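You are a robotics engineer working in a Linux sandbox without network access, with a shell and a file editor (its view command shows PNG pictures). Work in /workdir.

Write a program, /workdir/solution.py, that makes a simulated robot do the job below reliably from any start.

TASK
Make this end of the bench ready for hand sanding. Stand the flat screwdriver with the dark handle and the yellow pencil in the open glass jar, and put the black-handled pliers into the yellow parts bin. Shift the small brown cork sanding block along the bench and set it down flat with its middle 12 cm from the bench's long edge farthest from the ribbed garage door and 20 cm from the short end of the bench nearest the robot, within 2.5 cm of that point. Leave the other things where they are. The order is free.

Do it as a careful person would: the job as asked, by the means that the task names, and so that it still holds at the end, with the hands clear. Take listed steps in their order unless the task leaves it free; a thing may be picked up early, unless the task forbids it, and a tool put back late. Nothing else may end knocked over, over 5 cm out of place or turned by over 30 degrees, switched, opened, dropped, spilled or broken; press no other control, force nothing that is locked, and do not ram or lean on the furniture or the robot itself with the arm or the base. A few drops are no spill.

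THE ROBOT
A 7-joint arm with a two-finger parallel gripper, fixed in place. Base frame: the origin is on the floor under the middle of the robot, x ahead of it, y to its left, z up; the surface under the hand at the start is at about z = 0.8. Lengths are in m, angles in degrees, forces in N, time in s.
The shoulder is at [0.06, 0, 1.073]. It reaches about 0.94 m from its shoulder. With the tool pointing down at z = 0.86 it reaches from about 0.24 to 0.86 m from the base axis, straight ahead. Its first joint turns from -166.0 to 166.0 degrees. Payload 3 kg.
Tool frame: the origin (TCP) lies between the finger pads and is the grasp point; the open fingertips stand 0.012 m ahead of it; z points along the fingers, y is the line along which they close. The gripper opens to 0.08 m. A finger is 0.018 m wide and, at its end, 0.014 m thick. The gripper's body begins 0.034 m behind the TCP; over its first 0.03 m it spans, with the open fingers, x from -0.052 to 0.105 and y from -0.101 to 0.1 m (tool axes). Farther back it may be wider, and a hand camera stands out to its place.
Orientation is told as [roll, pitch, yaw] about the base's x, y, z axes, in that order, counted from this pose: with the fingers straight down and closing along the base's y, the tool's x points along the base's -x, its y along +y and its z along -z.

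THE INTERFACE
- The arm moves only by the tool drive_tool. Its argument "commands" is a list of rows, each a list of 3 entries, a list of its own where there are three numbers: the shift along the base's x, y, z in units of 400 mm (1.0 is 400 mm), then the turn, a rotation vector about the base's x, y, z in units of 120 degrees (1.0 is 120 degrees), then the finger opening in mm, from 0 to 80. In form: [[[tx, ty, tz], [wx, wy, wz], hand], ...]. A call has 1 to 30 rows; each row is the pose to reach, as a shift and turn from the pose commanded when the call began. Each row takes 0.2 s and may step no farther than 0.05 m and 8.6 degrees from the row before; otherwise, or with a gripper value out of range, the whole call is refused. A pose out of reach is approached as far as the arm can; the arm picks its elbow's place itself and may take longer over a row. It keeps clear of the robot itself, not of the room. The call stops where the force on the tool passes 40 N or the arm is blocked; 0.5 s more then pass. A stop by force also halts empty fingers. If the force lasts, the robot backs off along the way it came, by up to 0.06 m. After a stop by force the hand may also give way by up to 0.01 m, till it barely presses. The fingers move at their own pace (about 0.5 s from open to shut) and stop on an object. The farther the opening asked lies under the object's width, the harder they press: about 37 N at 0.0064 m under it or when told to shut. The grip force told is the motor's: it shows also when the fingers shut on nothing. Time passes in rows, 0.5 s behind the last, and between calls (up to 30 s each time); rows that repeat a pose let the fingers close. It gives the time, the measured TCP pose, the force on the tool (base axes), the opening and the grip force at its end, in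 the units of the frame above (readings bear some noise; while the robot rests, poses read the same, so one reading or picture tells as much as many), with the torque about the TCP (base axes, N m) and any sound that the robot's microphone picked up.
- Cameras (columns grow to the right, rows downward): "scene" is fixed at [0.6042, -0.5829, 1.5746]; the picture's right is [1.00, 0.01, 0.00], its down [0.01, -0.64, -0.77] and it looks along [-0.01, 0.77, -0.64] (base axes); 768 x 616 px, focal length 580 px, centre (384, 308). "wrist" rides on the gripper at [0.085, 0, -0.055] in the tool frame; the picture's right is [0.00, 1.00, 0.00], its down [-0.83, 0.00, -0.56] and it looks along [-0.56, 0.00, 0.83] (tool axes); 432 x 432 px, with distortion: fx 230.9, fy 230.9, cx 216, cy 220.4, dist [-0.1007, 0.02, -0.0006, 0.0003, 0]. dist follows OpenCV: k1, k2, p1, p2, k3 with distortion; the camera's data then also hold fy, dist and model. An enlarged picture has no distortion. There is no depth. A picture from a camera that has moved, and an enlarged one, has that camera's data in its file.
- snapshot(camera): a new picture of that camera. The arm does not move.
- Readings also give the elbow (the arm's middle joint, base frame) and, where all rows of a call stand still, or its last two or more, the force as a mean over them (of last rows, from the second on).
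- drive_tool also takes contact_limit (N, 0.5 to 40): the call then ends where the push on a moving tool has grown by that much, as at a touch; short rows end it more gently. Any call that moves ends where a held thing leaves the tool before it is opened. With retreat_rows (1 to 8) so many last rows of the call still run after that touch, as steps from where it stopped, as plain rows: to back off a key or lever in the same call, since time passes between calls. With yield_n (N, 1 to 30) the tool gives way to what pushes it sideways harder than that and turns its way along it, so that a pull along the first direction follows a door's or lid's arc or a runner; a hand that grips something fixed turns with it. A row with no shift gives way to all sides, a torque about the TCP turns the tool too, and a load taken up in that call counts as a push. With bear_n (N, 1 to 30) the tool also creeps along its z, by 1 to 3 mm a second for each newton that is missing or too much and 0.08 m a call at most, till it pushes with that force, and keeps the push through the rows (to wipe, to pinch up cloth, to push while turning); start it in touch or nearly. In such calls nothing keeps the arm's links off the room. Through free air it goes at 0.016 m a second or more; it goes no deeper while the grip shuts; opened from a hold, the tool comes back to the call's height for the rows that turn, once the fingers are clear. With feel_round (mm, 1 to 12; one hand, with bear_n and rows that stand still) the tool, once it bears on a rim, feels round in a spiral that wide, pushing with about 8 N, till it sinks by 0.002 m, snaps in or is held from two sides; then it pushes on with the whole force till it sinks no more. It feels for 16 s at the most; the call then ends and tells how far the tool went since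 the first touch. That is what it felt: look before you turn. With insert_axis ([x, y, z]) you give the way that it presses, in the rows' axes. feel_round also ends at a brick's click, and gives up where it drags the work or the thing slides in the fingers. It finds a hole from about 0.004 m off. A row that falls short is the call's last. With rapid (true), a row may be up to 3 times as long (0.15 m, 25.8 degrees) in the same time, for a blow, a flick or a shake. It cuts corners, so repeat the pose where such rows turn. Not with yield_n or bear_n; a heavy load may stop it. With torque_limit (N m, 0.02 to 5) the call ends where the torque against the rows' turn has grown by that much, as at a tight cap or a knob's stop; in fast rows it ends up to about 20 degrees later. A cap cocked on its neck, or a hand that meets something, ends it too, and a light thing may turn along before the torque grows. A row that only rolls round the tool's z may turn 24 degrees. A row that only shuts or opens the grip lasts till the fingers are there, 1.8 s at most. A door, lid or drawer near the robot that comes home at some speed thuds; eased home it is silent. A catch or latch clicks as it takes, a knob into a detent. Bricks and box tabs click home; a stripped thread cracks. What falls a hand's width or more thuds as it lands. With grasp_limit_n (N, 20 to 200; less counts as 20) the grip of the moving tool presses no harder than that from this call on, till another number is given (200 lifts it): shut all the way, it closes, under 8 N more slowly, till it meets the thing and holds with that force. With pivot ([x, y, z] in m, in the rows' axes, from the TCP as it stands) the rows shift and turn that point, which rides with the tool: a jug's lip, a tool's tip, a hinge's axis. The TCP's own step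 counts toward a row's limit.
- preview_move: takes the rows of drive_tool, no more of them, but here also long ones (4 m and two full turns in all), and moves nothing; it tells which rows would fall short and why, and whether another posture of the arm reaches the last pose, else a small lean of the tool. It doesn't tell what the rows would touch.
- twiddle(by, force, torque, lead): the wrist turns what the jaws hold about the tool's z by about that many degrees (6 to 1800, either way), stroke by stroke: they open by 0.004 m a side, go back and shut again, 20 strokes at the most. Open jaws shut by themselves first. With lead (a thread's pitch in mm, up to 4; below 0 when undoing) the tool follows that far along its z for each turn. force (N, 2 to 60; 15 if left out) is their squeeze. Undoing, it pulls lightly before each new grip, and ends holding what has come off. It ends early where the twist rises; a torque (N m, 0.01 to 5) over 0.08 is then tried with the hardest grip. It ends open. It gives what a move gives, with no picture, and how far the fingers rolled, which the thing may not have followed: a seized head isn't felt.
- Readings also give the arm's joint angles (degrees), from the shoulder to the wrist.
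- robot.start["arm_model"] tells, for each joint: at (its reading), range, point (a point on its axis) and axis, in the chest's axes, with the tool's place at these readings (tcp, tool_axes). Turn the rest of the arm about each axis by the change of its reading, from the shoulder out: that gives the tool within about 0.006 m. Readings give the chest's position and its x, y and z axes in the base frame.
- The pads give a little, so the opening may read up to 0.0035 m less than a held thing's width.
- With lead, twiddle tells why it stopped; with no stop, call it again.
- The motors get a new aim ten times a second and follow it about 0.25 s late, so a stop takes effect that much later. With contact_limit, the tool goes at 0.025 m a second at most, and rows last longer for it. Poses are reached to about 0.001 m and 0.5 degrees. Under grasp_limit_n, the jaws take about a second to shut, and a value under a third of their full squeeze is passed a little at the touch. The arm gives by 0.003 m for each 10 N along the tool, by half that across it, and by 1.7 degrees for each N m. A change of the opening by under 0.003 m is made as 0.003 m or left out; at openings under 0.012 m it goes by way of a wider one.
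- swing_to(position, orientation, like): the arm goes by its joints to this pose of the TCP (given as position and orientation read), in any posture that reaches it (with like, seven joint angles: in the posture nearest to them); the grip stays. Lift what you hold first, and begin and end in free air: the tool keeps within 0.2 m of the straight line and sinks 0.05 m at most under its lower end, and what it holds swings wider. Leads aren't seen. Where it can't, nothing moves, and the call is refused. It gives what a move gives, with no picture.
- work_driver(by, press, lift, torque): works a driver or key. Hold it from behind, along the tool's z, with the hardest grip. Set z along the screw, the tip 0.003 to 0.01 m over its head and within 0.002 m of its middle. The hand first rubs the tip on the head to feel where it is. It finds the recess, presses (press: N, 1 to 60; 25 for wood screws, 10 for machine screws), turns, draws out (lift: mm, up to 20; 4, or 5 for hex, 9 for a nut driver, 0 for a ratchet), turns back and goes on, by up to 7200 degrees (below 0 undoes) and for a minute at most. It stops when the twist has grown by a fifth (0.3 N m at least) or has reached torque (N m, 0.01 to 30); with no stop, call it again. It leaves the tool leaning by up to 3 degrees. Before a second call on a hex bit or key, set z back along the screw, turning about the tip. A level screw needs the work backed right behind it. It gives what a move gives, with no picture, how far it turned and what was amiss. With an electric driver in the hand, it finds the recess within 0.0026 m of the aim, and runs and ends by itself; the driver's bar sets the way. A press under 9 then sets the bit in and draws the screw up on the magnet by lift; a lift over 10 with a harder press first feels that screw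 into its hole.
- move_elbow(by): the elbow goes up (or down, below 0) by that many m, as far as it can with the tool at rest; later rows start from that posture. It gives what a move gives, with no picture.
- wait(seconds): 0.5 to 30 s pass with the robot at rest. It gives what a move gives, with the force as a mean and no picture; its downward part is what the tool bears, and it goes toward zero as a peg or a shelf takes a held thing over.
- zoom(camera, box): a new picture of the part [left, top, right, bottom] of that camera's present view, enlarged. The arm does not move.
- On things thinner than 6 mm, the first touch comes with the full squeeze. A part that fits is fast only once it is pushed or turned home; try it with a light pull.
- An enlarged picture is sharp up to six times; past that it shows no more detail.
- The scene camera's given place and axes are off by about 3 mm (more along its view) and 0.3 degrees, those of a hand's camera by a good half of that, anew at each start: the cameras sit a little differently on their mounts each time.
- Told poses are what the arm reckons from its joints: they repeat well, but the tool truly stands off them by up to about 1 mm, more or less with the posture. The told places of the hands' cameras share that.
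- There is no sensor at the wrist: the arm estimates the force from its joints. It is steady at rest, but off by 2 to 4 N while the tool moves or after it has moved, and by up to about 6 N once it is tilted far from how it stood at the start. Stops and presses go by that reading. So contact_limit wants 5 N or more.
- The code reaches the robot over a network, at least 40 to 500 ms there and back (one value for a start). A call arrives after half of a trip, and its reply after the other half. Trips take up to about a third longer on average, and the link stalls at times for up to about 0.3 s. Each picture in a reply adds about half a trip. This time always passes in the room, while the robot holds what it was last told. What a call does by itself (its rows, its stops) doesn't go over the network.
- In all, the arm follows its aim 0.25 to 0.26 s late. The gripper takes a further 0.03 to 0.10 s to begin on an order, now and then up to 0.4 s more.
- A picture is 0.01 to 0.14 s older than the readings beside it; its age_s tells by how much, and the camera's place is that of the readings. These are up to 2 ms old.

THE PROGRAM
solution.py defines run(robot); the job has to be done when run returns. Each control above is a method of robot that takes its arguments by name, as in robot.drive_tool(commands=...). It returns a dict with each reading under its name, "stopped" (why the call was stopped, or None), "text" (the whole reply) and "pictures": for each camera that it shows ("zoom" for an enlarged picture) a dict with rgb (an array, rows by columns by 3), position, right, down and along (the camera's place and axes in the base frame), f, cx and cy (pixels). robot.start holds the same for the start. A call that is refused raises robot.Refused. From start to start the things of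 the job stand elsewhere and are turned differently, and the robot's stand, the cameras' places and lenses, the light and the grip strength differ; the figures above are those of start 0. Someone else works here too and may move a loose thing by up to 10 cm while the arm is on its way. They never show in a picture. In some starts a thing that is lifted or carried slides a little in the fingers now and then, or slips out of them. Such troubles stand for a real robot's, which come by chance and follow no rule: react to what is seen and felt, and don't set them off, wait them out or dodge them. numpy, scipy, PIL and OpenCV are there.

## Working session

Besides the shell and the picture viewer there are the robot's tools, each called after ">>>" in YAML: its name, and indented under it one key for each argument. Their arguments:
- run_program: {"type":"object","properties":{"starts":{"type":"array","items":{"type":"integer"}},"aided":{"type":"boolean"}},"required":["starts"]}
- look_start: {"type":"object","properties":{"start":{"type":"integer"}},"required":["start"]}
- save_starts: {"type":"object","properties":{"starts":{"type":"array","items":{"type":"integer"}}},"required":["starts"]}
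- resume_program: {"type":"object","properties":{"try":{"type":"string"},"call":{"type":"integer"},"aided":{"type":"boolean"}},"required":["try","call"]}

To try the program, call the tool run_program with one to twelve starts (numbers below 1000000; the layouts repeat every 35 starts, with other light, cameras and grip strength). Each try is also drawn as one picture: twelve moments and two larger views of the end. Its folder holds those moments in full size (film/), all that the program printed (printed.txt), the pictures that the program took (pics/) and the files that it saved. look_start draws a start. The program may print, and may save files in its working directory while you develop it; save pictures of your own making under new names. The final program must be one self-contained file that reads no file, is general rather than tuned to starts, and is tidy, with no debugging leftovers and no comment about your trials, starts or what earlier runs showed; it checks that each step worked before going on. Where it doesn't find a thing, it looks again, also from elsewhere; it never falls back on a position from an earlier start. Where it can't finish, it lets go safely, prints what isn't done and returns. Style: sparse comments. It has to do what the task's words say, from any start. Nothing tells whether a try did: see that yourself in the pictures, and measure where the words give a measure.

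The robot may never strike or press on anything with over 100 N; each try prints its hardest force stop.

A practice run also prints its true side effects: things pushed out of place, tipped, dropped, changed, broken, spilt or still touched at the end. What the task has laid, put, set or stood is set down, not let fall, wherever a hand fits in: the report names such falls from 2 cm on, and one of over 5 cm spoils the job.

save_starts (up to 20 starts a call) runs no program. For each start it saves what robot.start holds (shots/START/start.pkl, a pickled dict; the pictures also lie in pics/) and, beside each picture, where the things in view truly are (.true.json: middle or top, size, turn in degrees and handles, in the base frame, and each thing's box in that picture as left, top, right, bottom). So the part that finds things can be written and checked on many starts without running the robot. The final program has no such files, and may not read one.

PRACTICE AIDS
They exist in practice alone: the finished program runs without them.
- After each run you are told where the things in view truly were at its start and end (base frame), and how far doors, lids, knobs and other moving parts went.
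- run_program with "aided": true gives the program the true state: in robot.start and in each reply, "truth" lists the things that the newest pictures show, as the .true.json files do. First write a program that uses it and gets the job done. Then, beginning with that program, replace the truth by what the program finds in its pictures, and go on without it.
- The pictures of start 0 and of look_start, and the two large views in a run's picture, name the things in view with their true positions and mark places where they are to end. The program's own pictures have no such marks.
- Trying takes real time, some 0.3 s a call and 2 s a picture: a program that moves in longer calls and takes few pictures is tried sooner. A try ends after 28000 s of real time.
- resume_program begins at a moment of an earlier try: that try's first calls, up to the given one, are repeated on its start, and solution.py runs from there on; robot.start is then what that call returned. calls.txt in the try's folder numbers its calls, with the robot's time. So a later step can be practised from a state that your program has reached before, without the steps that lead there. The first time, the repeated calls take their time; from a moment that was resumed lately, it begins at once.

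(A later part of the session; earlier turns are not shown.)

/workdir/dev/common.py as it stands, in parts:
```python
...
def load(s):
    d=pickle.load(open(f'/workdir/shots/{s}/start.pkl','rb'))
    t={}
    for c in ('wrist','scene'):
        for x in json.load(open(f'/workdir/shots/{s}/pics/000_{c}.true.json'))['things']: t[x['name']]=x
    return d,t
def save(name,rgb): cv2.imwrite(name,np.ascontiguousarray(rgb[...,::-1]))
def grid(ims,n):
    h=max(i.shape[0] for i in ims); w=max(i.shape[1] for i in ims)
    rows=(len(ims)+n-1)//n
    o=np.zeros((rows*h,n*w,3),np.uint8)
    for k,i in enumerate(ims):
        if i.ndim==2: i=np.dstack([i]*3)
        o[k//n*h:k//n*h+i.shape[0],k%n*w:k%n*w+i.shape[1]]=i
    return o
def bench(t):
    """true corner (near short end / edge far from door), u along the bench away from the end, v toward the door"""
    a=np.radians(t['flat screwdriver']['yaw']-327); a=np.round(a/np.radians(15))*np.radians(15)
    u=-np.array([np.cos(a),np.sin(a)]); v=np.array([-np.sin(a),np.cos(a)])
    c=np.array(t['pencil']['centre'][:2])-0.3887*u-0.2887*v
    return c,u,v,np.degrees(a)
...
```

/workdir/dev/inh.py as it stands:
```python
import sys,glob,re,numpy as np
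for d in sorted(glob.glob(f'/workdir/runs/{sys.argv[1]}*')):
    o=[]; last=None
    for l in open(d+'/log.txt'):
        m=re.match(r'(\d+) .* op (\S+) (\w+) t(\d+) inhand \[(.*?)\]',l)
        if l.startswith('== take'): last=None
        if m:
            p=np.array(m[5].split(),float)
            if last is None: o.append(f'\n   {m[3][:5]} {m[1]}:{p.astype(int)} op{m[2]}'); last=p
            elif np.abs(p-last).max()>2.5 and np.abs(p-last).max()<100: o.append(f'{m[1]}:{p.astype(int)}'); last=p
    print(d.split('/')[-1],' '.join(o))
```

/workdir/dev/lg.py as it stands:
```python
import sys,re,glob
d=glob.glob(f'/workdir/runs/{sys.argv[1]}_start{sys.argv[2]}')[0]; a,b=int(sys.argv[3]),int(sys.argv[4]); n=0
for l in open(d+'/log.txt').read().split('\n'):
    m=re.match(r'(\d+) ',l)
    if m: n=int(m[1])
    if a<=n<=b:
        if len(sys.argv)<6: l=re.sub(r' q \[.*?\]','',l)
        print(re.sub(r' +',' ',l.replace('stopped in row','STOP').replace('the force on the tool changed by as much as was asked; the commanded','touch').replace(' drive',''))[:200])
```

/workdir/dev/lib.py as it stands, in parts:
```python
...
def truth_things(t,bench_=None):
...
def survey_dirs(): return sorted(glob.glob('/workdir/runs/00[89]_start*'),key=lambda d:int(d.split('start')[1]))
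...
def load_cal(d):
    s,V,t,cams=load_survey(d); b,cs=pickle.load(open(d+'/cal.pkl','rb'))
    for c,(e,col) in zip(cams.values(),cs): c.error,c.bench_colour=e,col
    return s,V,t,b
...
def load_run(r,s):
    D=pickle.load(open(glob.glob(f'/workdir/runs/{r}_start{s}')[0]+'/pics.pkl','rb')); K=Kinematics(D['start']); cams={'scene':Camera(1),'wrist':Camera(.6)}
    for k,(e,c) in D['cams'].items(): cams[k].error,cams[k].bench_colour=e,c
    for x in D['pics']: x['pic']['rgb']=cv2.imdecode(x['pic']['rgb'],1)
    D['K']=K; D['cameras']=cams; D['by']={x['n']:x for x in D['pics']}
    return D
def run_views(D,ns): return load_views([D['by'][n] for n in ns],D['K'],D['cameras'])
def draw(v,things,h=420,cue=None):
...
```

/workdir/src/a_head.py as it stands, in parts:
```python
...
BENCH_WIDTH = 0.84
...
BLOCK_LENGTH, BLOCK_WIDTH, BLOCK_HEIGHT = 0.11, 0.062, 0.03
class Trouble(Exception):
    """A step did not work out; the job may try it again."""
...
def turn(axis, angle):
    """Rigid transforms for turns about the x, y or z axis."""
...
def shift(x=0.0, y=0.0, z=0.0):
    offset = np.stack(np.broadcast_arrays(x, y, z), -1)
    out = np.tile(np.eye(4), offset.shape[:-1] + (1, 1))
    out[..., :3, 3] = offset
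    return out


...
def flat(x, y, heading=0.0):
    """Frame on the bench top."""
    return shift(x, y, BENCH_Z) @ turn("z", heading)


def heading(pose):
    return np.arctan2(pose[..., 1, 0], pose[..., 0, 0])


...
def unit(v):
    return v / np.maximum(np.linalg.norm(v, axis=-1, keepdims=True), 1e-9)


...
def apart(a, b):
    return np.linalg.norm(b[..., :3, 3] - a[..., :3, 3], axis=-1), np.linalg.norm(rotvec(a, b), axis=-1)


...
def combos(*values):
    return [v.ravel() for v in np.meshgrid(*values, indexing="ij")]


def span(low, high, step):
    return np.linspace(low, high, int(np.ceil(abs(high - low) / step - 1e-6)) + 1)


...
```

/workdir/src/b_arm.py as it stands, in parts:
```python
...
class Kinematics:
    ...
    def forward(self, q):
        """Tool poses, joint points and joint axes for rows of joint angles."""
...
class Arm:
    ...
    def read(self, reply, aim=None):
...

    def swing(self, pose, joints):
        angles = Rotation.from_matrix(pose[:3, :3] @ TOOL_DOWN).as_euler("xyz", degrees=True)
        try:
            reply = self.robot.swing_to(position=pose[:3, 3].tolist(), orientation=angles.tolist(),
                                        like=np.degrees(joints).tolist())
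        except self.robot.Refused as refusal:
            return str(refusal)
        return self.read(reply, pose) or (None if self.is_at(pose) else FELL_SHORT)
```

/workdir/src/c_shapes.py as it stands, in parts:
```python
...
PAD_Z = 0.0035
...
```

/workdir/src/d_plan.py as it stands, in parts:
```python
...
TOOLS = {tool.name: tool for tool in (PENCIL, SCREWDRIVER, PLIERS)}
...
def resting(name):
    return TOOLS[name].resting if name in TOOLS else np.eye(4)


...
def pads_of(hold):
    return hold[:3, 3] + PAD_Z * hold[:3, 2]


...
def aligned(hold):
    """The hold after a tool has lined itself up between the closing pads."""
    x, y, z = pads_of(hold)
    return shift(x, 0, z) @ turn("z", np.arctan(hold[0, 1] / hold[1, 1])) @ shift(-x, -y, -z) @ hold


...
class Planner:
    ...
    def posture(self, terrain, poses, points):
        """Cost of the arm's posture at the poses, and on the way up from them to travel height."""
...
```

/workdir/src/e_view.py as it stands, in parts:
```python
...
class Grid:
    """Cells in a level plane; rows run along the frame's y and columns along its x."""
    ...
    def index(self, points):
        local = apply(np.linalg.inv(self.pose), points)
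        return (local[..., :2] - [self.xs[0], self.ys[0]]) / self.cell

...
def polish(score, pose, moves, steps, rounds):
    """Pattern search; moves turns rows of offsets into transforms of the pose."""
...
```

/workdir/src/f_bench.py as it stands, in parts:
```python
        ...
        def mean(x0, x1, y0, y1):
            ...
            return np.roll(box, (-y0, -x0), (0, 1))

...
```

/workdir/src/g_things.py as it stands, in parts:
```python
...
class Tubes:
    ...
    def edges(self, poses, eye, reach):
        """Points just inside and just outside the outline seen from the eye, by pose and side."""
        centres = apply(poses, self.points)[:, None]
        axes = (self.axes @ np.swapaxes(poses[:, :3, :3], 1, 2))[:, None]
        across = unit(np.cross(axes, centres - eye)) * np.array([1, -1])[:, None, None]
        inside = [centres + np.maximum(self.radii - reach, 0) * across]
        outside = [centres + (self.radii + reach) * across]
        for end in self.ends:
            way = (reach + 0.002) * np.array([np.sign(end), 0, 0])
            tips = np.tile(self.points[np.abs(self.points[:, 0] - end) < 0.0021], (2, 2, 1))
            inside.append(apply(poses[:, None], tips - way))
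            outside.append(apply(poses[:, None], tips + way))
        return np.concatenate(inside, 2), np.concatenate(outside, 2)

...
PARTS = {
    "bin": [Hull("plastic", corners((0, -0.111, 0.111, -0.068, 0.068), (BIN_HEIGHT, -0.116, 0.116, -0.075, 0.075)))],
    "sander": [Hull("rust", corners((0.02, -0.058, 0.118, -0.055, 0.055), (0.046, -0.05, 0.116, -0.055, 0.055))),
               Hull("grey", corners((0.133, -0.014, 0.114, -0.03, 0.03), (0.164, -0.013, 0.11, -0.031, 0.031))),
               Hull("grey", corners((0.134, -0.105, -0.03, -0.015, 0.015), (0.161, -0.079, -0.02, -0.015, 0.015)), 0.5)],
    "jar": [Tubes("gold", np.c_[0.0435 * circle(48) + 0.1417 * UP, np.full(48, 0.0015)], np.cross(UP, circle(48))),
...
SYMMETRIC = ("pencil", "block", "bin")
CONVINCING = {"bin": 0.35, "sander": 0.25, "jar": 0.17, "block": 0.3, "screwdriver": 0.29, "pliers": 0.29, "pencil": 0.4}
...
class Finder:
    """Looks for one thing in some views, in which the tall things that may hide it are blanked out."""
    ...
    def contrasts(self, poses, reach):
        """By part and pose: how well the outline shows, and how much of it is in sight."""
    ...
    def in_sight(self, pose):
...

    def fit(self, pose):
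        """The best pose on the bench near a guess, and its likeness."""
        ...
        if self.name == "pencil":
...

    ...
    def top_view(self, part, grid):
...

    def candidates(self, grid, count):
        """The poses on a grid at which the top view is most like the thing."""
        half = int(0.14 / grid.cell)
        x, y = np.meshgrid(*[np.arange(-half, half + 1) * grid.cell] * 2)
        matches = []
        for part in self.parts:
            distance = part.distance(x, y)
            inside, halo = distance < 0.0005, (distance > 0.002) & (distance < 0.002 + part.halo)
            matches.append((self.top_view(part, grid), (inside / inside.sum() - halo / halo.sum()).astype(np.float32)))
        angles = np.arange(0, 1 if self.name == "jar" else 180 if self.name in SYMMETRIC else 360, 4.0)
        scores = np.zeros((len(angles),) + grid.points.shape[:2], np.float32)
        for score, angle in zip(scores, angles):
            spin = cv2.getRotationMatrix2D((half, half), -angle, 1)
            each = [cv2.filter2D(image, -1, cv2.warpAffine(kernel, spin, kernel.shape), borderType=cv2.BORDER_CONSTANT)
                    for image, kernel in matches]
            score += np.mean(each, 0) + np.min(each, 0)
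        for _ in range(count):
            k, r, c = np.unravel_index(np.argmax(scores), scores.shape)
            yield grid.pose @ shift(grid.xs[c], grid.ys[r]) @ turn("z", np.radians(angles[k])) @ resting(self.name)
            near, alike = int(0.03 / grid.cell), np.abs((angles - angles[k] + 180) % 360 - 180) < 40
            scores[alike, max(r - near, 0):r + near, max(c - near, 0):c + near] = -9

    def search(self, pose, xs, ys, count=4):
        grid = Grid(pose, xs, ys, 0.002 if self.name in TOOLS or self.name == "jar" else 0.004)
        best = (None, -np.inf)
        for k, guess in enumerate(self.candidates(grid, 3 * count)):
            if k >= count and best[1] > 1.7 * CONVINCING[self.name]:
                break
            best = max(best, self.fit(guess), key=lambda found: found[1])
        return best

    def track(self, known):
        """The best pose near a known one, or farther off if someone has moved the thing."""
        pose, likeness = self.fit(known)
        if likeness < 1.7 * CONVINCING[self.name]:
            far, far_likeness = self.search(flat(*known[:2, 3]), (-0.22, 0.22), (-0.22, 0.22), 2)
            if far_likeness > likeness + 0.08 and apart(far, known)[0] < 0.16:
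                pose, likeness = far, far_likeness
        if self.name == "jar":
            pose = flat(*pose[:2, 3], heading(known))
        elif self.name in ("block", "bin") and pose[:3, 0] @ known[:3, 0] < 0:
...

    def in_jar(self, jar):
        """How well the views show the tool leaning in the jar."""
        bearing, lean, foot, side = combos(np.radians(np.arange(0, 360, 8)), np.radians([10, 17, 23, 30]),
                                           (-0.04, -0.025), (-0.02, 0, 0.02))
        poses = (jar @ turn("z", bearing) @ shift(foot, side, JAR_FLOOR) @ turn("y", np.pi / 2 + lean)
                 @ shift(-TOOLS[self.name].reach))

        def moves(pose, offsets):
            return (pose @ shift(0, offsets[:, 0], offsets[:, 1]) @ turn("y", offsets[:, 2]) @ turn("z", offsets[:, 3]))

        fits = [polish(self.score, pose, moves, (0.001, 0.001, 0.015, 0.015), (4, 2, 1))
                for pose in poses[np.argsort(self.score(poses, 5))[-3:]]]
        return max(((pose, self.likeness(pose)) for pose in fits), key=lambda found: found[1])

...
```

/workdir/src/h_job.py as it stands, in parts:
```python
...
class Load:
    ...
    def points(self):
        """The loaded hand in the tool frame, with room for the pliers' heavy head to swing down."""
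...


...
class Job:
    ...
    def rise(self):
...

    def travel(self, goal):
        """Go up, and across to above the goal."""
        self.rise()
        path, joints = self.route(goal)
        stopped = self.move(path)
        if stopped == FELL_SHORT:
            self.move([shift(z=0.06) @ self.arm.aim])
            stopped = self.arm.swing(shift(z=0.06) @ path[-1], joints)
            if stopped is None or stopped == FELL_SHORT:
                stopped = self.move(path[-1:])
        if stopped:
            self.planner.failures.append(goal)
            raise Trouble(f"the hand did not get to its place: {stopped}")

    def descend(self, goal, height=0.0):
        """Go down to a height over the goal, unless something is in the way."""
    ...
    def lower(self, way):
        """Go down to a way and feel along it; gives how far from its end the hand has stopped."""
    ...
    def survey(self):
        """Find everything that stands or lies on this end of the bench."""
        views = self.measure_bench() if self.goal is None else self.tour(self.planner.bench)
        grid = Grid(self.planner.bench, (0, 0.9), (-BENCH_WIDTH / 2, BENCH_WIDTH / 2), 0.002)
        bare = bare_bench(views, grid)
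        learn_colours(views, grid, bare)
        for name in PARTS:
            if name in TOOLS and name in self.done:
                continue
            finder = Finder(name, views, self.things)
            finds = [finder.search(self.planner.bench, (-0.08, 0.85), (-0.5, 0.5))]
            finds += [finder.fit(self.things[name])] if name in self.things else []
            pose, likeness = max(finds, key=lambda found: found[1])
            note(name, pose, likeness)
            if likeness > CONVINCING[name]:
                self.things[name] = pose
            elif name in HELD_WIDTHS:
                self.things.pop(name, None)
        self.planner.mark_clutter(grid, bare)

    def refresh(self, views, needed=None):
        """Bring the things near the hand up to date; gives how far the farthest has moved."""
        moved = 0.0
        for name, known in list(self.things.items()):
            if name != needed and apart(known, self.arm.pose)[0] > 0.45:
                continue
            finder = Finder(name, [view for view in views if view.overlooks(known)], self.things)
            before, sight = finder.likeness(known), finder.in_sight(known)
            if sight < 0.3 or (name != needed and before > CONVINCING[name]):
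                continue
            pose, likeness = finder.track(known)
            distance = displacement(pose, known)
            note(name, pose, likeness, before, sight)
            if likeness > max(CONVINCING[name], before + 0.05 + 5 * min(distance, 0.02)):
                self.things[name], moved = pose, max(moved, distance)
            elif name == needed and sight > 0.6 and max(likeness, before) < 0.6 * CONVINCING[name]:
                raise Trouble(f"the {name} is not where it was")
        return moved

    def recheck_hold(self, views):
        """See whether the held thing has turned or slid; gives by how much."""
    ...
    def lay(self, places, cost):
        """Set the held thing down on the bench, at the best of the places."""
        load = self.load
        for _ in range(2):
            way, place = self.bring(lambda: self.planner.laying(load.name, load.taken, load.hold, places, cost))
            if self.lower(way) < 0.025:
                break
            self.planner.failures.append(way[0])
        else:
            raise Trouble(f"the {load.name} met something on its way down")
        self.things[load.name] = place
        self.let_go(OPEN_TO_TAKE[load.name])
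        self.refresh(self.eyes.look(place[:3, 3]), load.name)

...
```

View /workdir/v1.png

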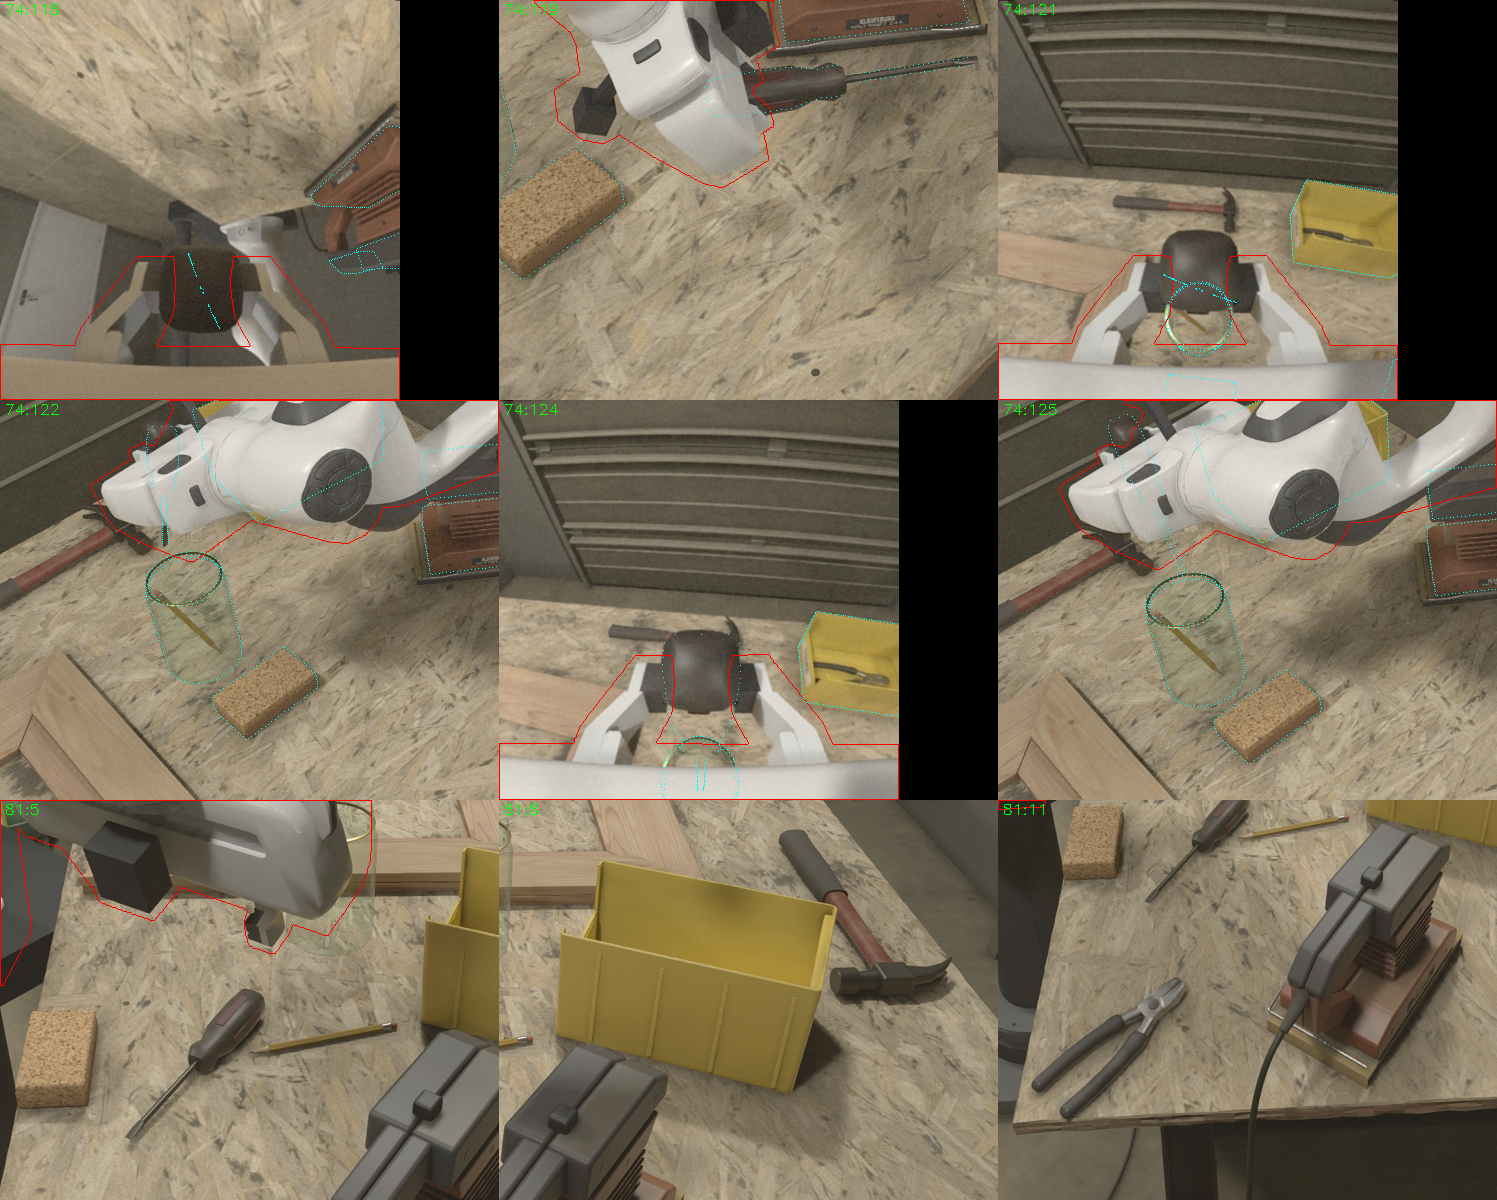

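```bash
cd /workdir && python dev/lg.py 012 74 186 262 | cut -c1-170; python dev/inh.py 012_start7[0-5] ; python dev/inh.py 012_start7[89]; python dev/inh.py 012_start8; python dev/lg.py 012 70 52 62; python dev/lg.py 012 71 133 141
```

```text
186 399.5 [0.185, 0.654, 1.204] F -0.5 op 0.0501 
 see bin [0.678 0.424 0.8 ] -96 err [-2. 1.] [0.77]
 see sander [0.324 0.331 0.8 ] 52 err [-1. 1.] [0.47]
 see jar [0.471 0.743 0.8 ] 90 err [-1. -0.] [0.52]
 see block [0.359 0.73 0.8 ] -90 err [-1. -1.] [0.88]
 see screwdriver [0.621 0.76 0.812] -9 err [ 3. -1.] [0.51]
 see block [0.359 0.73 0.8 ] -90 err [-1. -1.] [0.83 0.84 1.67]
== take block cpu 134
191 411.6 [0.359, 0.687, 0.994] F 0.4 op 0.0801 
 see block [0.359 0.73 0.8 ] -90 err [-1. -1.] [0.88 0.88 2.07]
194 417.6 [0.36, 0.688, 0.878] F -0.1 op 0.0801 
 see block [0.359 0.731 0.8 ] -90 err [-1. -0.] [0.82 0.84 2.27]
197 420.8 [0.359, 0.688, 0.83] F -0.8 op 0.0801 
198 422.8 [0.359, 0.688, 0.818] F 0.3 op 0.0801 
 see block [0.359 0.73 0.8 ] -90 err [-1. -1.] [0.78 0.79 0.73]
201 425.0 [0.359, 0.688, 0.818] F 0.3 op 0.0647 
202 426.3 [0.359, 0.688, 0.836] F -1.5 op 0.065 block t0 inhand [-35. 3. 32.] 
203 428.7 [0.359, 0.687, 0.998] F -0.8 op 0.0622 block t0 inhand [-36. 3. 32.] 
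 hold block [-36. 6. 29.] -15 -> [-33. 7. 36.] -26
== lay cpu 134
206 430.4 [0.359, 0.687, 1.017] F -1.0 op 0.0622 block t0 inhand [-36. 2. 32.] 
207 436.3 [0.144, 0.483, 1.026] F -1.4 op 0.0622 block t5 inhand [-37. 3. 32.] 
208 437.5 [0.117, 0.458, 1.017] F 0.0 op 0.0622 block t0 inhand [-36. 3. 32.] 
 hold block [-33. 7. 36.] -26 -> [-33. 7. 36.] -26
211 445.3 [0.117, 0.458, 0.856] F -0.1 op 0.0619 block t0 inhand [-36. 4. 32.] 
212 448.8 [0.118, 0.464, 0.836] F 1.0 op 0.0619 block t0 inhand [-36. 3. 32.] STOP 14: touch po 
213 450.2 [0.118, 0.464, 0.836] F 0.6 op 0.0619 block t0 inhand [-36. 3. 32.] 
214 451.2 [0.118, 0.464, 0.836] F 0.8 op 0.0619 block t0 inhand [-36. 3. 32.] STOP 2: touch pos 
215 452.7 [0.118, 0.464, 0.836] F 0.1 op 0.0619 block t0 inhand [-36. 3. 32.] 
216 453.8 [0.118, 0.464, 0.836] F 1.1 op 0.0619 block t0 inhand [-36. 3. 32.] STOP 2: touch pos 
217 455.2 [0.118, 0.464, 0.836] F 0.4 op 0.0619 block t0 inhand [-36. 3. 32.] 
218 456.5 [0.118, 0.464, 0.854] F -0.3 op 0.0619 block t0 inhand [-36. 3. 32.] 
219 458.9 [0.117, 0.463, 1.017] F -1.5 op 0.0619 block t0 inhand [-36. 3. 31.] 
220 460.6 [0.127, 0.457, 1.017] F -0.5 op 0.0619 block t1 inhand [-36. 3. 33.] 
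 hold block [-33. 7. 36.] -26 -> [-33. 7. 36.] -26
223 468.3 [0.127, 0.457, 0.856] F 0.2 op 0.0619 block t1 inhand [-36. 3. 32.] 
224 471.8 [0.128, 0.462, 0.836] F 0.8 op 0.0619 block t0 inhand [-36. 2. 32.] STOP 14: touch po 
225 473.2 [0.129, 0.462, 0.836] F 0.6 op 0.0619 block t0 inhand [-36. 3. 32.] 
226 474.2 [0.129, 0.462, 0.836] F 0.8 op 0.0619 block t0 inhand [-36. 3. 32.] STOP 2: touch pos 
227 475.7 [0.128, 0.462, 0.836] F -0.6 op 0.0619 block t0 inhand [-37. 2. 32.] 
228 476.8 [0.129, 0.462, 0.836] F 0.1 op 0.0619 block t0 inhand [-36. 3. 32.] STOP 3: touch pos 
229 478.2 [0.129, 0.462, 0.836] F -0.3 op 0.0619 block t0 inhand [-36. 3. 32.] 
PRINT block: the block met something on its way down
== put_aside cpu 135
== lay cpu 135
230 479.7 [0.128, 0.462, 0.854] F -0.8 op 0.0619 block t0 inhand [-36. 2. 32.] 
231 482.1 [0.128, 0.462, 1.017] F -0.9 op 0.061 block t1 inhand [-37. 1. 33.] 
232 488.2 [0.299, 0.679, 1.023] F -0.8 op 0.061 block t6 inhand [-36. -0. 35.] 
233 489.5 [0.312, 0.694, 1.017] F -0.2 op 0.061 block t3 inhand [-36. -0. 35.] 
 hold block [-33. 7. 36.] -26 -> [-30. 6. 39.] -27
236 491.1 [0.312, 0.693, 1.022] F 0.2 op 0.061 block t3 inhand [-36. 0. 34.] 
237 492.1 [0.312, 0.696, 1.021] F 0.3 op 0.061 block t3 inhand [-36. 0. 35.] 
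 hold block [-30. 6. 39.] -27 -> [-30. 6. 39.] -27
240 500.0 [0.313, 0.697, 0.858] F 0.7 op 0.061 block t3 inhand [-36. -0. 35.] 
241 503.9 [0.312, 0.69, 0.837] F 0.7 op 0.061 block t0 inhand [-37. -0. 33.] STOP 16: touch po 
242 505.3 [0.312, 0.691, 0.837] F 1.7 op 0.061 block t1 inhand [-37. -0. 32.] 
243 506.8 [0.312, 0.69, 0.836] F 0.3 op 0.061 block t0 inhand [-38. 0. 33.] STOP 4: touch pos 
244 508.2 [0.312, 0.691, 0.837] F 1.4 op 0.061 block t0 inhand [-37. 0. 33.] 
245 509.7 [0.312, 0.691, 0.836] F 1.5 op 0.061 block t0 inhand [-37. 0. 33.] STOP 4: touch pos 
246 511.1 [0.312, 0.691, 0.837] F 2.0 op 0.061 block t0 inhand [-37. 0. 33.] 
247 512.6 [0.312, 0.691, 0.854] F -1.5 op 0.061 block t1 inhand [-38. 0. 32.] 
248 515.0 [0.312, 0.69, 1.021] F -1.1 op 0.061 block t1 inhand [-38. 0. 32.] 
249 516.7 [0.302, 0.701, 1.021] F -1.3 op 0.061 block t1 inhand [-37. 0. 33.] 
 hold block [-30. 6. 39.] -27 -> [-34. 7. 39.] -23
252 518.5 [0.3, 0.695, 1.016] F -0.5 op 0.061 block t1 inhand [-37. 0. 32.] 
 hold block [-34. 7. 39.] -23 -> [-34. 7. 39.] -23
255 526.4 [0.299, 0.696, 0.851] F -0.1 op 0.061 block t1 inhand [-38. -0. 32.] 
256 529.6 [0.298, 0.693, 0.836] F 0.1 op 0.061 block t0 inhand [-38. -0. 32.] STOP 13: touch po 
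257 531.0 [0.298, 0.693, 0.837] F 1.3 op 0.061 block t0 inhand [-38. -0. 33.] 
258 532.6 [0.297, 0.693, 0.836] F 0.0 op 0.061 block t0 inhand [-38. 0. 32.] STOP 5: touch pos 
259 534.0 [0.298, 0.694, 0.836] F 0.0 op 0.061 block t0 inhand [-38. 0. 32.] 
260 535.4 [0.298, 0.694, 0.836] F -0.6 op 0.061 block t0 inhand [-37. -0. 32.] STOP 4: touch pos 
261 536.8 [0.298, 0.694, 0.836] F -0.6 op 0.061 block t1 inhand [-38. -0. 31.] 
262 538.1 [0.298, 0.693, 0.854] F -2.3 op 0.061 block t1 inhand [-38. -0. 32.] 
012_start70 
   penci 27:[ 0  0 10] op0.0066 
   penci 54:[34  0 52] op0.0066 55:[-57  -2 102] 
   penci 83:[44  1 45] op0.0059 
   plier 112:[46 -8 25] op0.0235 
   plier 139:[-53  -8  46] op0.0539 148:[-56  -8  40] 
   screw 167:[66 -2 43] op0.0312 171:[61  0 50] 
   block 201:[0 0 3] op0.062
012_start71 
   penci 40:[ 2  0 11] op0.0065 
   penci 70:[34 -1 51] op0.0065 
   plier 98:[-15  -8   5] op0.0521 
   plier 136:[-50 -10  49] op0.0544 
   plier 163:[55 -9 41] op0.0542 171:[57 -9 38] 
   block 274:[ 1 -1  3] op0.0619 
   screw 322:[75 -1 25] op0.0313
012_start72 
   penci 27:[ 0  0 10] op0.0065 
   penci 54:[35 -1 53] op0.0066 
   plier 83:[13  7  6] op0.0519 
   plier 111:[39  6 60] op0.0542 112:[23  6 70] 120:[53  8 42] 
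   screw 139:[67 -1 43] op0.0312 
   block 172:[1 0 3] op0.062
012_start73 
   penci 27:[-1  0  9] op0.0065 34:[2 1 9] 
   penci 54:[36  0 53] op0.0059 
   plier 84:[13  6  6] op0.0518 
   plier 112:[-61  -9  23] op0.0543 122:[-62  -8  15] 
   screw 141:[67 -1 43] op0.0311 
   block 175:[ 2 -1  4] op0.0621
012_start74 
   penci 28:[ 0 -1 10] op0.0062 
   penci 55:[35  1 52] op0.0064 
   plier 83:[47  9 54] op0.0538 84:[43  8 57] 94:[38  8 63] 96:[40  7 60] 97:[48  7 53] 
   screw 116:[-63   0  42] op0.0311 120:[-61   1  48] 
   block 202:[-35   3  32] op0.065 232:[-36   0  35] 242:[-37   0  32] 
   block 297:[-42   0  14] op0.0619
012_start75 
   penci 29:[55  0 32] op0.0062 36:[51 -1 32] 
   plier 58:[60  8 25] op0.0546 68:[61 11 23] 69:[61 10 19] 
   screw 89:[66  0 43] op0.0312 
   block 118:[0 2 2] op0.0619
012_start78 
   penci 28:[44  0 42] op0.0065 
   plier 56:[38  6 60] op0.0544 57:[23  6 69] 64:[44  7 53] 
   screw 84:[66 -1 43] op0.0311 
   block 113:[1 0 4] op0.0619
012_start79 
   penci 27:[ 0  0 10] op0.0064 
   penci 54:[34  0 52] op0.0061 
   plier 83:[17  6  6] op0.0522 
   plier 111:[-53  -9  41] op0.0542 
   screw 138:[66 -1 43] op0.031 
   block 167:[3 0 4] op0.0621
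012_start80 
   penci 27:[-3  0 10] op0.0065 
   penci 54:[35  1 53] op0.0063 
   plier 85:[-66  -8   6] op0.0542 94:[-67  -9   1] 
   screw 114:[75 -1 24] op0.0312 
   block 144:[0 0 2] op0.062
012_start81 
   penci 27:[ 1 -1  9] op0.0064 
   penci 54:[34  1 51] op0.0064 
   plier 85:[46 10 51] op0.0541 95:[51 11 45] 
   block 199:[-1  0  3] op0.0621
53 115.4 [0.616, -0.018, 0.816] F 0.9 op 0.0066 
54 116.7 [0.616, -0.018, 0.834] F -0.8 op 0.0066 pencil t90 inhand [34. 0. 52.] 
55 118.1 [0.615, -0.018, 0.917] F -1.1 op 0.0 pencil t90 inhand [-57. -2. 102.] STOP 5: the held thing left the tool; the commanded pose is now the measured one 
56 119.6 [0.615, -0.018, 0.916] F -0.9 op 0.0 pencil t90 inhand [-58. -2. 101.] 
PRINT pencil: the pencil slipped out of the fingers
== put_aside cpu 34
57 121.0 [0.615, -0.018, 0.936] F -2.8 op 0.0 
58 122.4 [0.615, -0.018, 0.995] F -2.5 op 0.0 
== survey cpu 34
59 126.0 [0.665, -0.021, 1.205] F 1.1 op 0.0 
62 129.4 [0.8, 0.221, 1.172] F 1.5 op 0.0 
135 363.1 [0.633, 0.375, 0.816] F 0.9 op 0.0544 
136 364.6 [0.632, 0.375, 0.835] F -2.7 op 0.0544 pliers t8 inhand [-50. -10. 49.] 
137 367.5 [0.632, 0.375, 1.052] F -0.1 op 0.0 pliers t109 inhand [ 54. -24. 222.] STOP 12: the held thing left the tool; the commanded pose is now the measured on 
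138 369.1 [0.632, 0.375, 1.051] F 0.2 op 0.0 pliers t179 inhand [ 63. -15. 245.] 
PRINT pliers: the pliers slipped out of the fingers
== put_aside cpu 87
== survey cpu 87
139 376.1 [0.615, 0.498, 1.143] F 0.2 op 0.0 
```

```bash
cd /workdir/dev && cat > t_x.py <<'EOF'
from lib import *
D=load_run('012',71); ns=[2,4,5,7,8,10,11,13,14]; V=run_views(D,ns); th=D['pics'][12]['things']
tt=truth_things(D['pics'][9]['truth']); ims=[]
for n,v in zip(ns,V):
    f=Finder('screwdriver',[v],th); c=f.contrasts(tt['screwdriver'][None],.002); print(n,c[0].ravel().round(2),c[1].ravel().round(2))
    ims.append(draw(v,{'screwdriver':tt['screwdriver']},380))
print({k:(c.error.round(4),c.bench_colour) for k,c in D['cameras'].items()})
save('/workdir/v.png',grid(ims,3))
EOF
python t_x.py; head -16 ../runs/012_start71/log.txt | cut -c1-150
```

```text
2 [0.42 0.22] [0.4 0.4]
4 [0. 0.] [0. 0.]
5 [0. 0.] [0. 0.]
7 [0.32 0.  ] [0.31 0.  ]
8 [0. 0.] [0. 0.]
10 [0. 0.] [0. 0.]
11 [0. 0.] [0. 0.]
13 [0. 0.] [0. 0.]
14 [0.08 0.  ] [0.7 0. ]
{'scene': (array([ 0.0006,  0.0014, -0.0033,  0.001 ,  0.0033, -0.0016]), array([0.34165955, 0.13748896], dtype=float32)), 'wrist': (array([-0.0001, -0.0008,  0.0009,  0.0014, -0.0024, -0.0002]), array([0.38029516, 0.13211751], dtype=float32))}
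== survey cpu 0
3 drive 4.3 [0.109, 0.731, 1.199] q [78, 32, 7, 58, 13, 83, 80] F 0.7 op 0.08   
6 drive 8.8 [0.025, 0.536, 1.144] q [76, 6, 19, 98, -4, 91, -6] F 2.1 op 0.08   
   MOVED long mitred rail [0.085, 0.613, 0.819] [-0.293, 0.638, 0.819] 88.0 -93.0 tilt 0
9 drive 15.4 [-0.34, 0.646, 1.18] q [104, 32, 32, 67, -38, 72, -66] F 0.7 op 0.08   
12 drive 19.7 [-0.351, 0.403, 1.205] q [58, 40, 106, 101, -53, 90, -93] F 0.3 op 0.08   
   MOVED long mitred rail [-0.293, 0.638, 0.819] [0.085, 0.613, 0.819] -93.0 88.0 tilt 0
15 drive 26.9 [0.26, 0.758, 1.188] q [38, 58, 86, 60, -77, 85, -123] F 0.3 op 0.08   
18 drive 31.2 [0.286, 0.542, 1.204] q [11, 43, 94, 82, -52, 111, -35] F 1.7 op 0.08   
21 drive 34.5 [0.489, 0.713, 1.139] q [29, 59, 72, 57, -79, 72, -17] F -0.2 op 0.08   
24 drive 41.5 [0.637, 0.475, 1.143] q [-1, 56, 78, 60, -50, 87, 64] F 1.3 op 0.08   
25 drive 43.5 [0.672, 0.418, 1.143] q [-4, 57, 75, 55, -42, 91, 80] F -0.4 op 0.08   
   see bin [0.383 0.845 0.8  ] -173 err [ 1. -1.] [0.82]
   see sander [0.67  0.624 0.8  ] 142 err [-0. -1.] [0.37]
   see jar [0.293 0.645 0.8  ] 180 err [1. 0.] [0.45]
   see block [0.255 0.486 0.8  ] -179 err [-1. -0.] [0.77]
```

View /workdir/v.png

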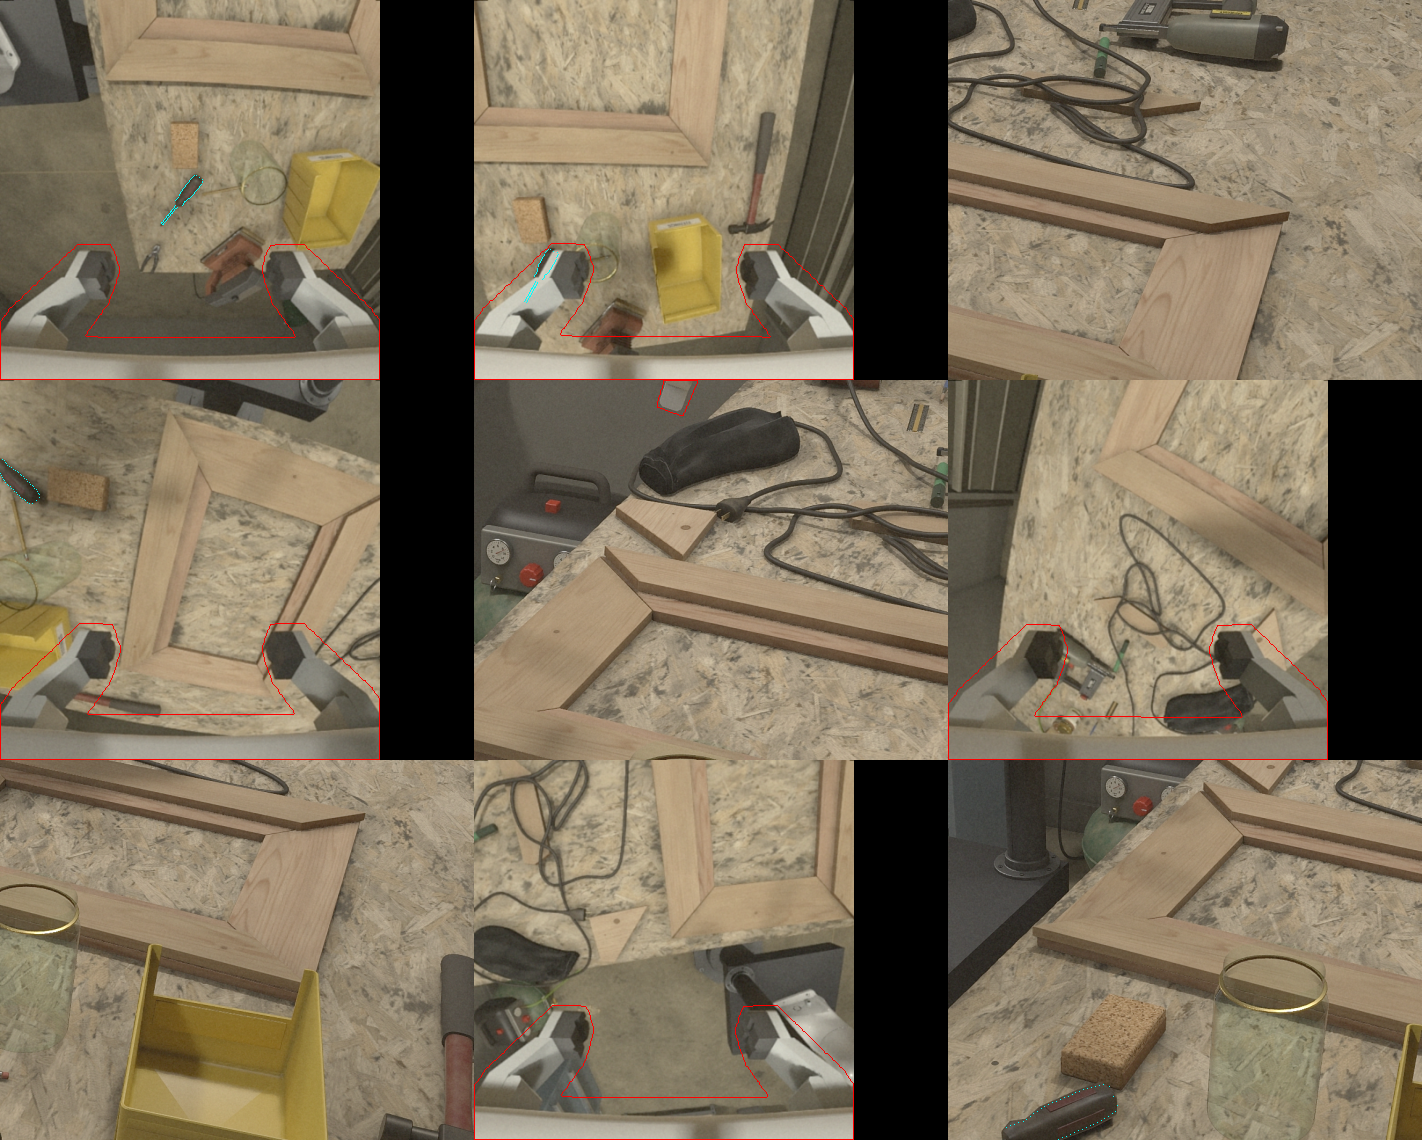

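```bash
cd /workdir && python - <<'EOF'
p='/workdir/src/g_things.py'; s=open(p).read()
s=s.replace('''        across = unit(np.cross(axes, centres - eye)) * np.array([1, -1])[:, None, None]
''','''        across = np.cross(axes, unit(centres - eye))
        end_on = np.linalg.norm(across, axis=-1, keepdims=True) < 0.35
        across = np.where(end_on, np.nan, unit(across)) * np.array([1, -1])[:, None, None]
''')
a=s.index('    def candidates(self'); b=s.index('    def in_jar(self')
s=s[:a]+'''    def candidates(self, grid, count):
        """The poses on a grid in the bench frame at which the top view is most like the thing."""
        half = int(0.14 / grid.cell)
        x, y = np.meshgrid(*[np.arange(-half, half + 1) * grid.cell] * 2)
        matches = []
        for part in self.parts:
            image, distance = self.top_view(part, grid), part.distance(x, y)
            inside, halo = distance < 0.0005, (distance > 0.002) & (distance < 0.002 + part.halo)
            for side in (halo & (y > 0), halo & (y < 0)) if part.cue == "dark" else (halo,):
                matches.append((image, (inside / inside.sum() - side / side.sum()).astype(np.float32)))
        angles = np.arange(0, 1 if self.name == "jar" else 180 if self.name in SYMMETRIC else 360, 4.0)
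        scores = np.zeros((len(angles),) + grid.points.shape[:2], np.float32)
        for score, angle in zip(scores, angles):
            spin = cv2.getRotationMatrix2D((half, half), -angle, 1)
            each = [cv2.filter2D(image, -1, cv2.warpAffine(kernel, spin, kernel.shape), borderType=cv2.BORDER_CONSTANT)
                    for image, kernel in matches]
            score += np.mean(each, 0) + np.min(each, 0)
        scores[:, (grid.xs < 0.012) | (np.abs(grid.ys[:, None]) > BENCH_WIDTH / 2 - 0.012)] = -9
        for _ in range(count):
            k, r, c = np.unravel_index(np.argmax(scores), scores.shape)
            yield grid.pose @ shift(grid.xs[c], grid.ys[r]) @ turn("z", np.radians(angles[k])) @ resting(self.name)
            near, alike = int(0.03 / grid.cell), np.abs((angles - angles[k] + 180) % 360 - 180) < 40
            scores[alike, max(r - near, 0):r + near, max(c - near, 0):c + near] = -9

    def search(self, bench, middle=(0.4, 0.0), reach=0.5, count=4):
        """The best pose in a square of the bench, and its likeness."""
        xs, ys = np.add.outer(middle, (-reach, reach))
        grid = Grid(bench, xs, ys, 0.002 if self.name in TOOLS or self.name == "jar" else 0.004)
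        best = (None, -np.inf)
        for k, guess in enumerate(self.candidates(grid, 3 * count)):
            if k >= count and best[1] > 1.4 * CONVINCING[self.name]:
                break
            best = max(best, self.fit(guess), key=lambda found: found[1])
        return best

    def track(self, bench, known):
        """The best pose near a known one, or farther off if someone has moved the thing."""
        pose, likeness = self.fit(known)
        if likeness < 1.7 * CONVINCING[self.name]:
            far, far_likeness = self.search(bench, (np.linalg.inv(bench) @ known)[:2, 3], 0.22, 2)
            if far_likeness > likeness + 0.08 and apart(far, known)[0] < 0.16:
                pose, likeness = far, far_likeness
        if self.name == "jar":
            pose = flat(*pose[:2, 3], heading(known))
        elif self.name in ("block", "bin") and pose[:3, 0] @ known[:3, 0] < 0:
            pose = pose @ turn("z", np.pi)
        return pose, likeness

    def in_hand(self, tool, hold):
        """The hold that the pictures show: a thing may slide between the pads, and the heavy pliers may turn."""
        pads, known, turns = tool @ shift(z=PAD_Z), tool @ np.linalg.inv(hold), self.name == "pliers"

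        def moves(pose, offsets):
            along = shift(*(offsets[:, :1] * pose[:3, 0] + offsets[:, 1:2] * pose[:3, 2]).T)
            return pads @ turn("y", offsets[:, 2]) @ np.linalg.inv(pads) @ along @ pose

        def score(poses, size):
            slid = (np.linalg.inv(poses) @ pads)[:, :3, 3] - pads_of(hold)
            return self.score(poses, size) - 5 * np.linalg.norm(slid, axis=1)

        slides = span(-0.016, 0.016, 0.004)
        offsets = combos([0, -0.01, 0.01], [0], np.radians(span(-100, 100, 2))) if turns else combos(slides, slides, [0])
        guesses = np.vstack([known[None], moves(known, np.stack(offsets, 1))])
        fits = np.array([polish(score, guess, moves, (0.001, 0.0007, 0.008 * turns), (3, 1.5, 0.7))
                         for guess in (known, guesses[np.argmax(score(guesses, 4))])])
        before, after = score(known[None], 2)[0], score(fits, 2)
        best = fits[np.argmax(after)]
        if after.max() > max(0.2, before + 0.08, before / 0.8) and self.in_sight(best) > 0.3:
            return np.linalg.inv(best) @ tool
        return hold

'''+s[b:]
open(p,'w').write(s)

p='/workdir/src/h_job.py'; s=open(p).read()
s=s.replace("finder.search(self.planner.bench, (-0.08, 0.85), (-0.5, 0.5))","finder.search(self.planner.bench)")
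s=s.replace("finder.track(known)","finder.track(self.planner.bench, known)")
s=s.replace("if self.lower(way) < 0.025:","if self.lower(way) < 0.035:")
s=s.replace('''        self.rise()
        self.recheck_hold(self.eyes''','''        self.rise()
        if name == "block" and self.arm.opening < BLOCK_WIDTH + 0.001:
            self.load.taken = self.load.hold = aligned(self.load.hold)
        self.recheck_hold(self.eyes''')
s=s.replace('''            raise Trouble(f"the hand did not get to its place: {stopped}")
''','''            raise Trouble(f"the hand did not get to its place: {stopped}")
        self.arm.lift_elbow(joints)
''')
open(p,'w').write(s)

p='/workdir/src/b_arm.py'; s=open(p).read()
s=s.replace('''    def swing(self, pose, joints):''','''    def lift_elbow(self, joints):
        """Bring the elbow back up if it has sunk well under where it is in the given posture."""
        planned, now = self.kinematics.forward(np.array([joints, self.joints]))[1][:, 3, 2]
        if now < planned - 0.04:
            self.read(self.robot.move_elbow(by=float(planned - now)), self.aim)

    def swing(self, pose, joints):''')
open(p,'w').write(s)
EOF
cd dev; cat > t_sv.py <<'EOF'
from lib import *
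import sys,time
TN={'pencil':'pencil','screwdriver':'flat screwdriver','pliers':'pliers','block':'sanding block','jar':'brush jar','bin':'parts bin','sander':'sheet sander'}
def one(tag,V,b,tt):
    th={}; o=tag; t0=time.time()
    for n in PARTS:
        f=Finder(n,V,th); p,l=f.search(b); th[n]=p; e=np.linalg.norm((p-tt[n])[:2,3])*1000 if n in tt else -1
        o+=f' {n[:3]} {l:.2f}'+(f'!!{e:.0f}' if e>10 else '')
        if n in TOOLS:
            g=Grid(b,(-.1,.9),(-.5,.5),.002); C=list(f.candidates(g,8)); rank=[k for k,c in enumerate(C) if apart(c,tt[n])[0]<.02]
            fl=[f.fit(c) for c in C if apart(c,tt[n])[0]>.1]; fl=[l for p,l in fl if apart(p,tt[n])[0]>.1]
            o+=f'(r{rank[0] if rank else "X"} f{max(fl+[0]):.2f})'
    print(o,flush=True)
for a in sys.argv[1:]:
    if a.startswith('old'):
        for d in survey_dirs()[int(a[3])::2]:
            s,V,t,b=load_cal(d); one(str(s),V,b,truth_things(t,bench(t)))
    else:
        r,s=a.split(':'); D=load_run(r,s); k=max(i for i,x in enumerate(D['pics']) if not x['things']); P=D['pics'][max(0,k-7):k+1]
        one(a,run_views(D,[x['n'] for x in P]),D['bench'],truth_things(P[-1]['truth']))
EOF
(python t_sv.py 012:71 012:81 012:70 012:72 012:73 old0 > /tmp/a.txt 2>&1 &  python t_sv.py 012:74 012:75 012:78 012:79 012:80 old1 > /tmp/b.txt 2>&1; wait); cat /tmp/a.txt /tmp/b.txt
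```

```text
012:71 bin 0.81 san 0.35 jar 0.43 blo 0.74 scr 0.34(r0 f0.26) pli 0.49(r0 f0.10) pen 0.68(r0 f0.58)
012:81 bin 0.76 san 0.30 jar 0.32 blo 0.78 scr 0.40(r3 f0.14) pli 0.55(r0 f0.20) pen 0.81(r0 f0.44)
012:70 bin 0.82 san 0.38 jar 0.49 blo 0.74 scr 0.43(r1 f0.24) pli 0.53(r0 f0.21) pen 0.84(r0 f0.24)
012:72 bin 0.69 san 0.55 jar 0.30 blo 0.75 scr 0.42(r0 f0.21) pli 0.58(r0 f0.19) pen 0.86(r0 f0.48)
012:73 bin 0.72 san 0.39 jar 0.31 blo 0.75 scr 0.45(r0 f0.20) pli 0.62(r0 f0.20) pen 0.83(r0 f0.49)
0 bin 0.68 san 0.40 jar 0.58 blo 0.82 scr 0.53(r0 f0.16) pli 0.62(r0 f0.13) pen 0.83(r0 f0.32)
2 bin 0.78 san 0.42 jar 0.48 blo 0.83 scr 0.61(r0 f0.16) pli 0.56(r0 f0.11) pen 0.91(r0 f0.60)
4 bin 0.67 san 0.51 jar 0.56 blo 0.92 scr 0.42(r0 f0.22) pli 0.43(r0 f0.12) pen 0.63(r0 f0.35)
9 bin 0.79 san 0.41 jar 0.50 blo 0.85 scr 0.58(r0 f0.27) pli 0.58(r0 f0.06) pen 0.88(r0 f0.52)
15 bin 0.78 san 0.45 jar 0.45 blo 0.80 scr 0.42(r1 f0.28) pli 0.49(r0 f0.19) pen 0.86(r0 f0.49)
20 bin 0.67 san 0.51 jar 0.41 blo 0.76 scr 0.44(r0 f0.23) pli 0.56(r0 f0.15) pen 0.86(r0 f0.40)
27 bin 0.71 san 0.46 jar 0.49 blo 0.87 scr 0.42(r0 f0.19) pli 0.52(r0 f0.11) pen 0.55(r0 f0.35)
31 bin 0.63 san 0.50 jar 0.53 blo 0.74 scr 0.51(r0 f0.15) pli 0.58(r0 f0.08) pen 0.90(r0 f0.53)
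012:74 bin 0.74 san 0.43 jar 0.59 blo 0.91 scr 0.39(r0 f0.20) pli 0.40(r0 f0.14) pen 0.75(r0 f0.43)
012:75 bin 0.81 san 0.65 jar 0.53 blo 0.75 scr 0.44(r0 f0.24) pli 0.58(r0 f0.18) pen 0.81(r0 f0.41)
012:78 bin 0.75 san 0.41 jar 0.44 blo 0.69 scr 0.43(r0 f0.22) pli 0.61(r0 f0.17) pen 0.73(r0 f0.52)
012:79 bin 0.84 san 0.43 jar 0.41 blo 0.74 scr 0.52(r0 f0.17) pli 0.61(r0 f0.21) pen 0.88(r0 f0.48)
012:80 bin 0.77 san 0.41 jar 0.43 blo 0.76 scr 0.39(r0 f0.23) pli 0.57(r0 f0.16) pen 0.87(r0 f0.37)
1 bin 0.77 san 0.51 jar 0.32 blo 0.82 scr 0.38(r0 f0.14) pli 0.61(r0 f0.20) pen 0.78(r0 f0.35)
3 bin 0.73 san 0.40 jar 0.43 blo 0.82 scr 0.41(r3 f0.22) pli 0.55(r0 f0.14) pen 0.86(r0 f0.26)
6 bin 0.75 san 0.40 jar 0.42 blo 0.89 scr 0.47(r2 f0.24) pli 0.69(r0 f0.16) pen 0.90(r0 f0.40)
12 bin 0.77 san 0.51 jar 0.49 blo 0.71 scr 0.45(r0 f0.22) pli 0.52(r0 f0.06) pen 0.83(r0 f0.31)
17 bin 0.75 san 0.41 jar 0.55 blo 0.84 scr 0.42(rX f0.21) pli 0.60(r0 f0.18) pen 0.89(r0 f0.47)
23 bin 0.73 san 0.48 jar 0.51 blo 0.86 scr 0.50(r0 f0.17) pli 0.59(r0 f0.08) pen 0.88(r0 f0.51)
29 bin 0.72 san 0.40 jar 0.38 blo 0.81 scr 0.46(r1 f0.25) pli 0.48(r0 f0.16) pen 0.92(r0 f0.39)
33 bin 0.56 san 0.48 jar 0.30 blo 0.71 scr 0.46(r0 f0.22) pli 0.47(r0 f0.13) pen 0.85(r0 f0.56)
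```

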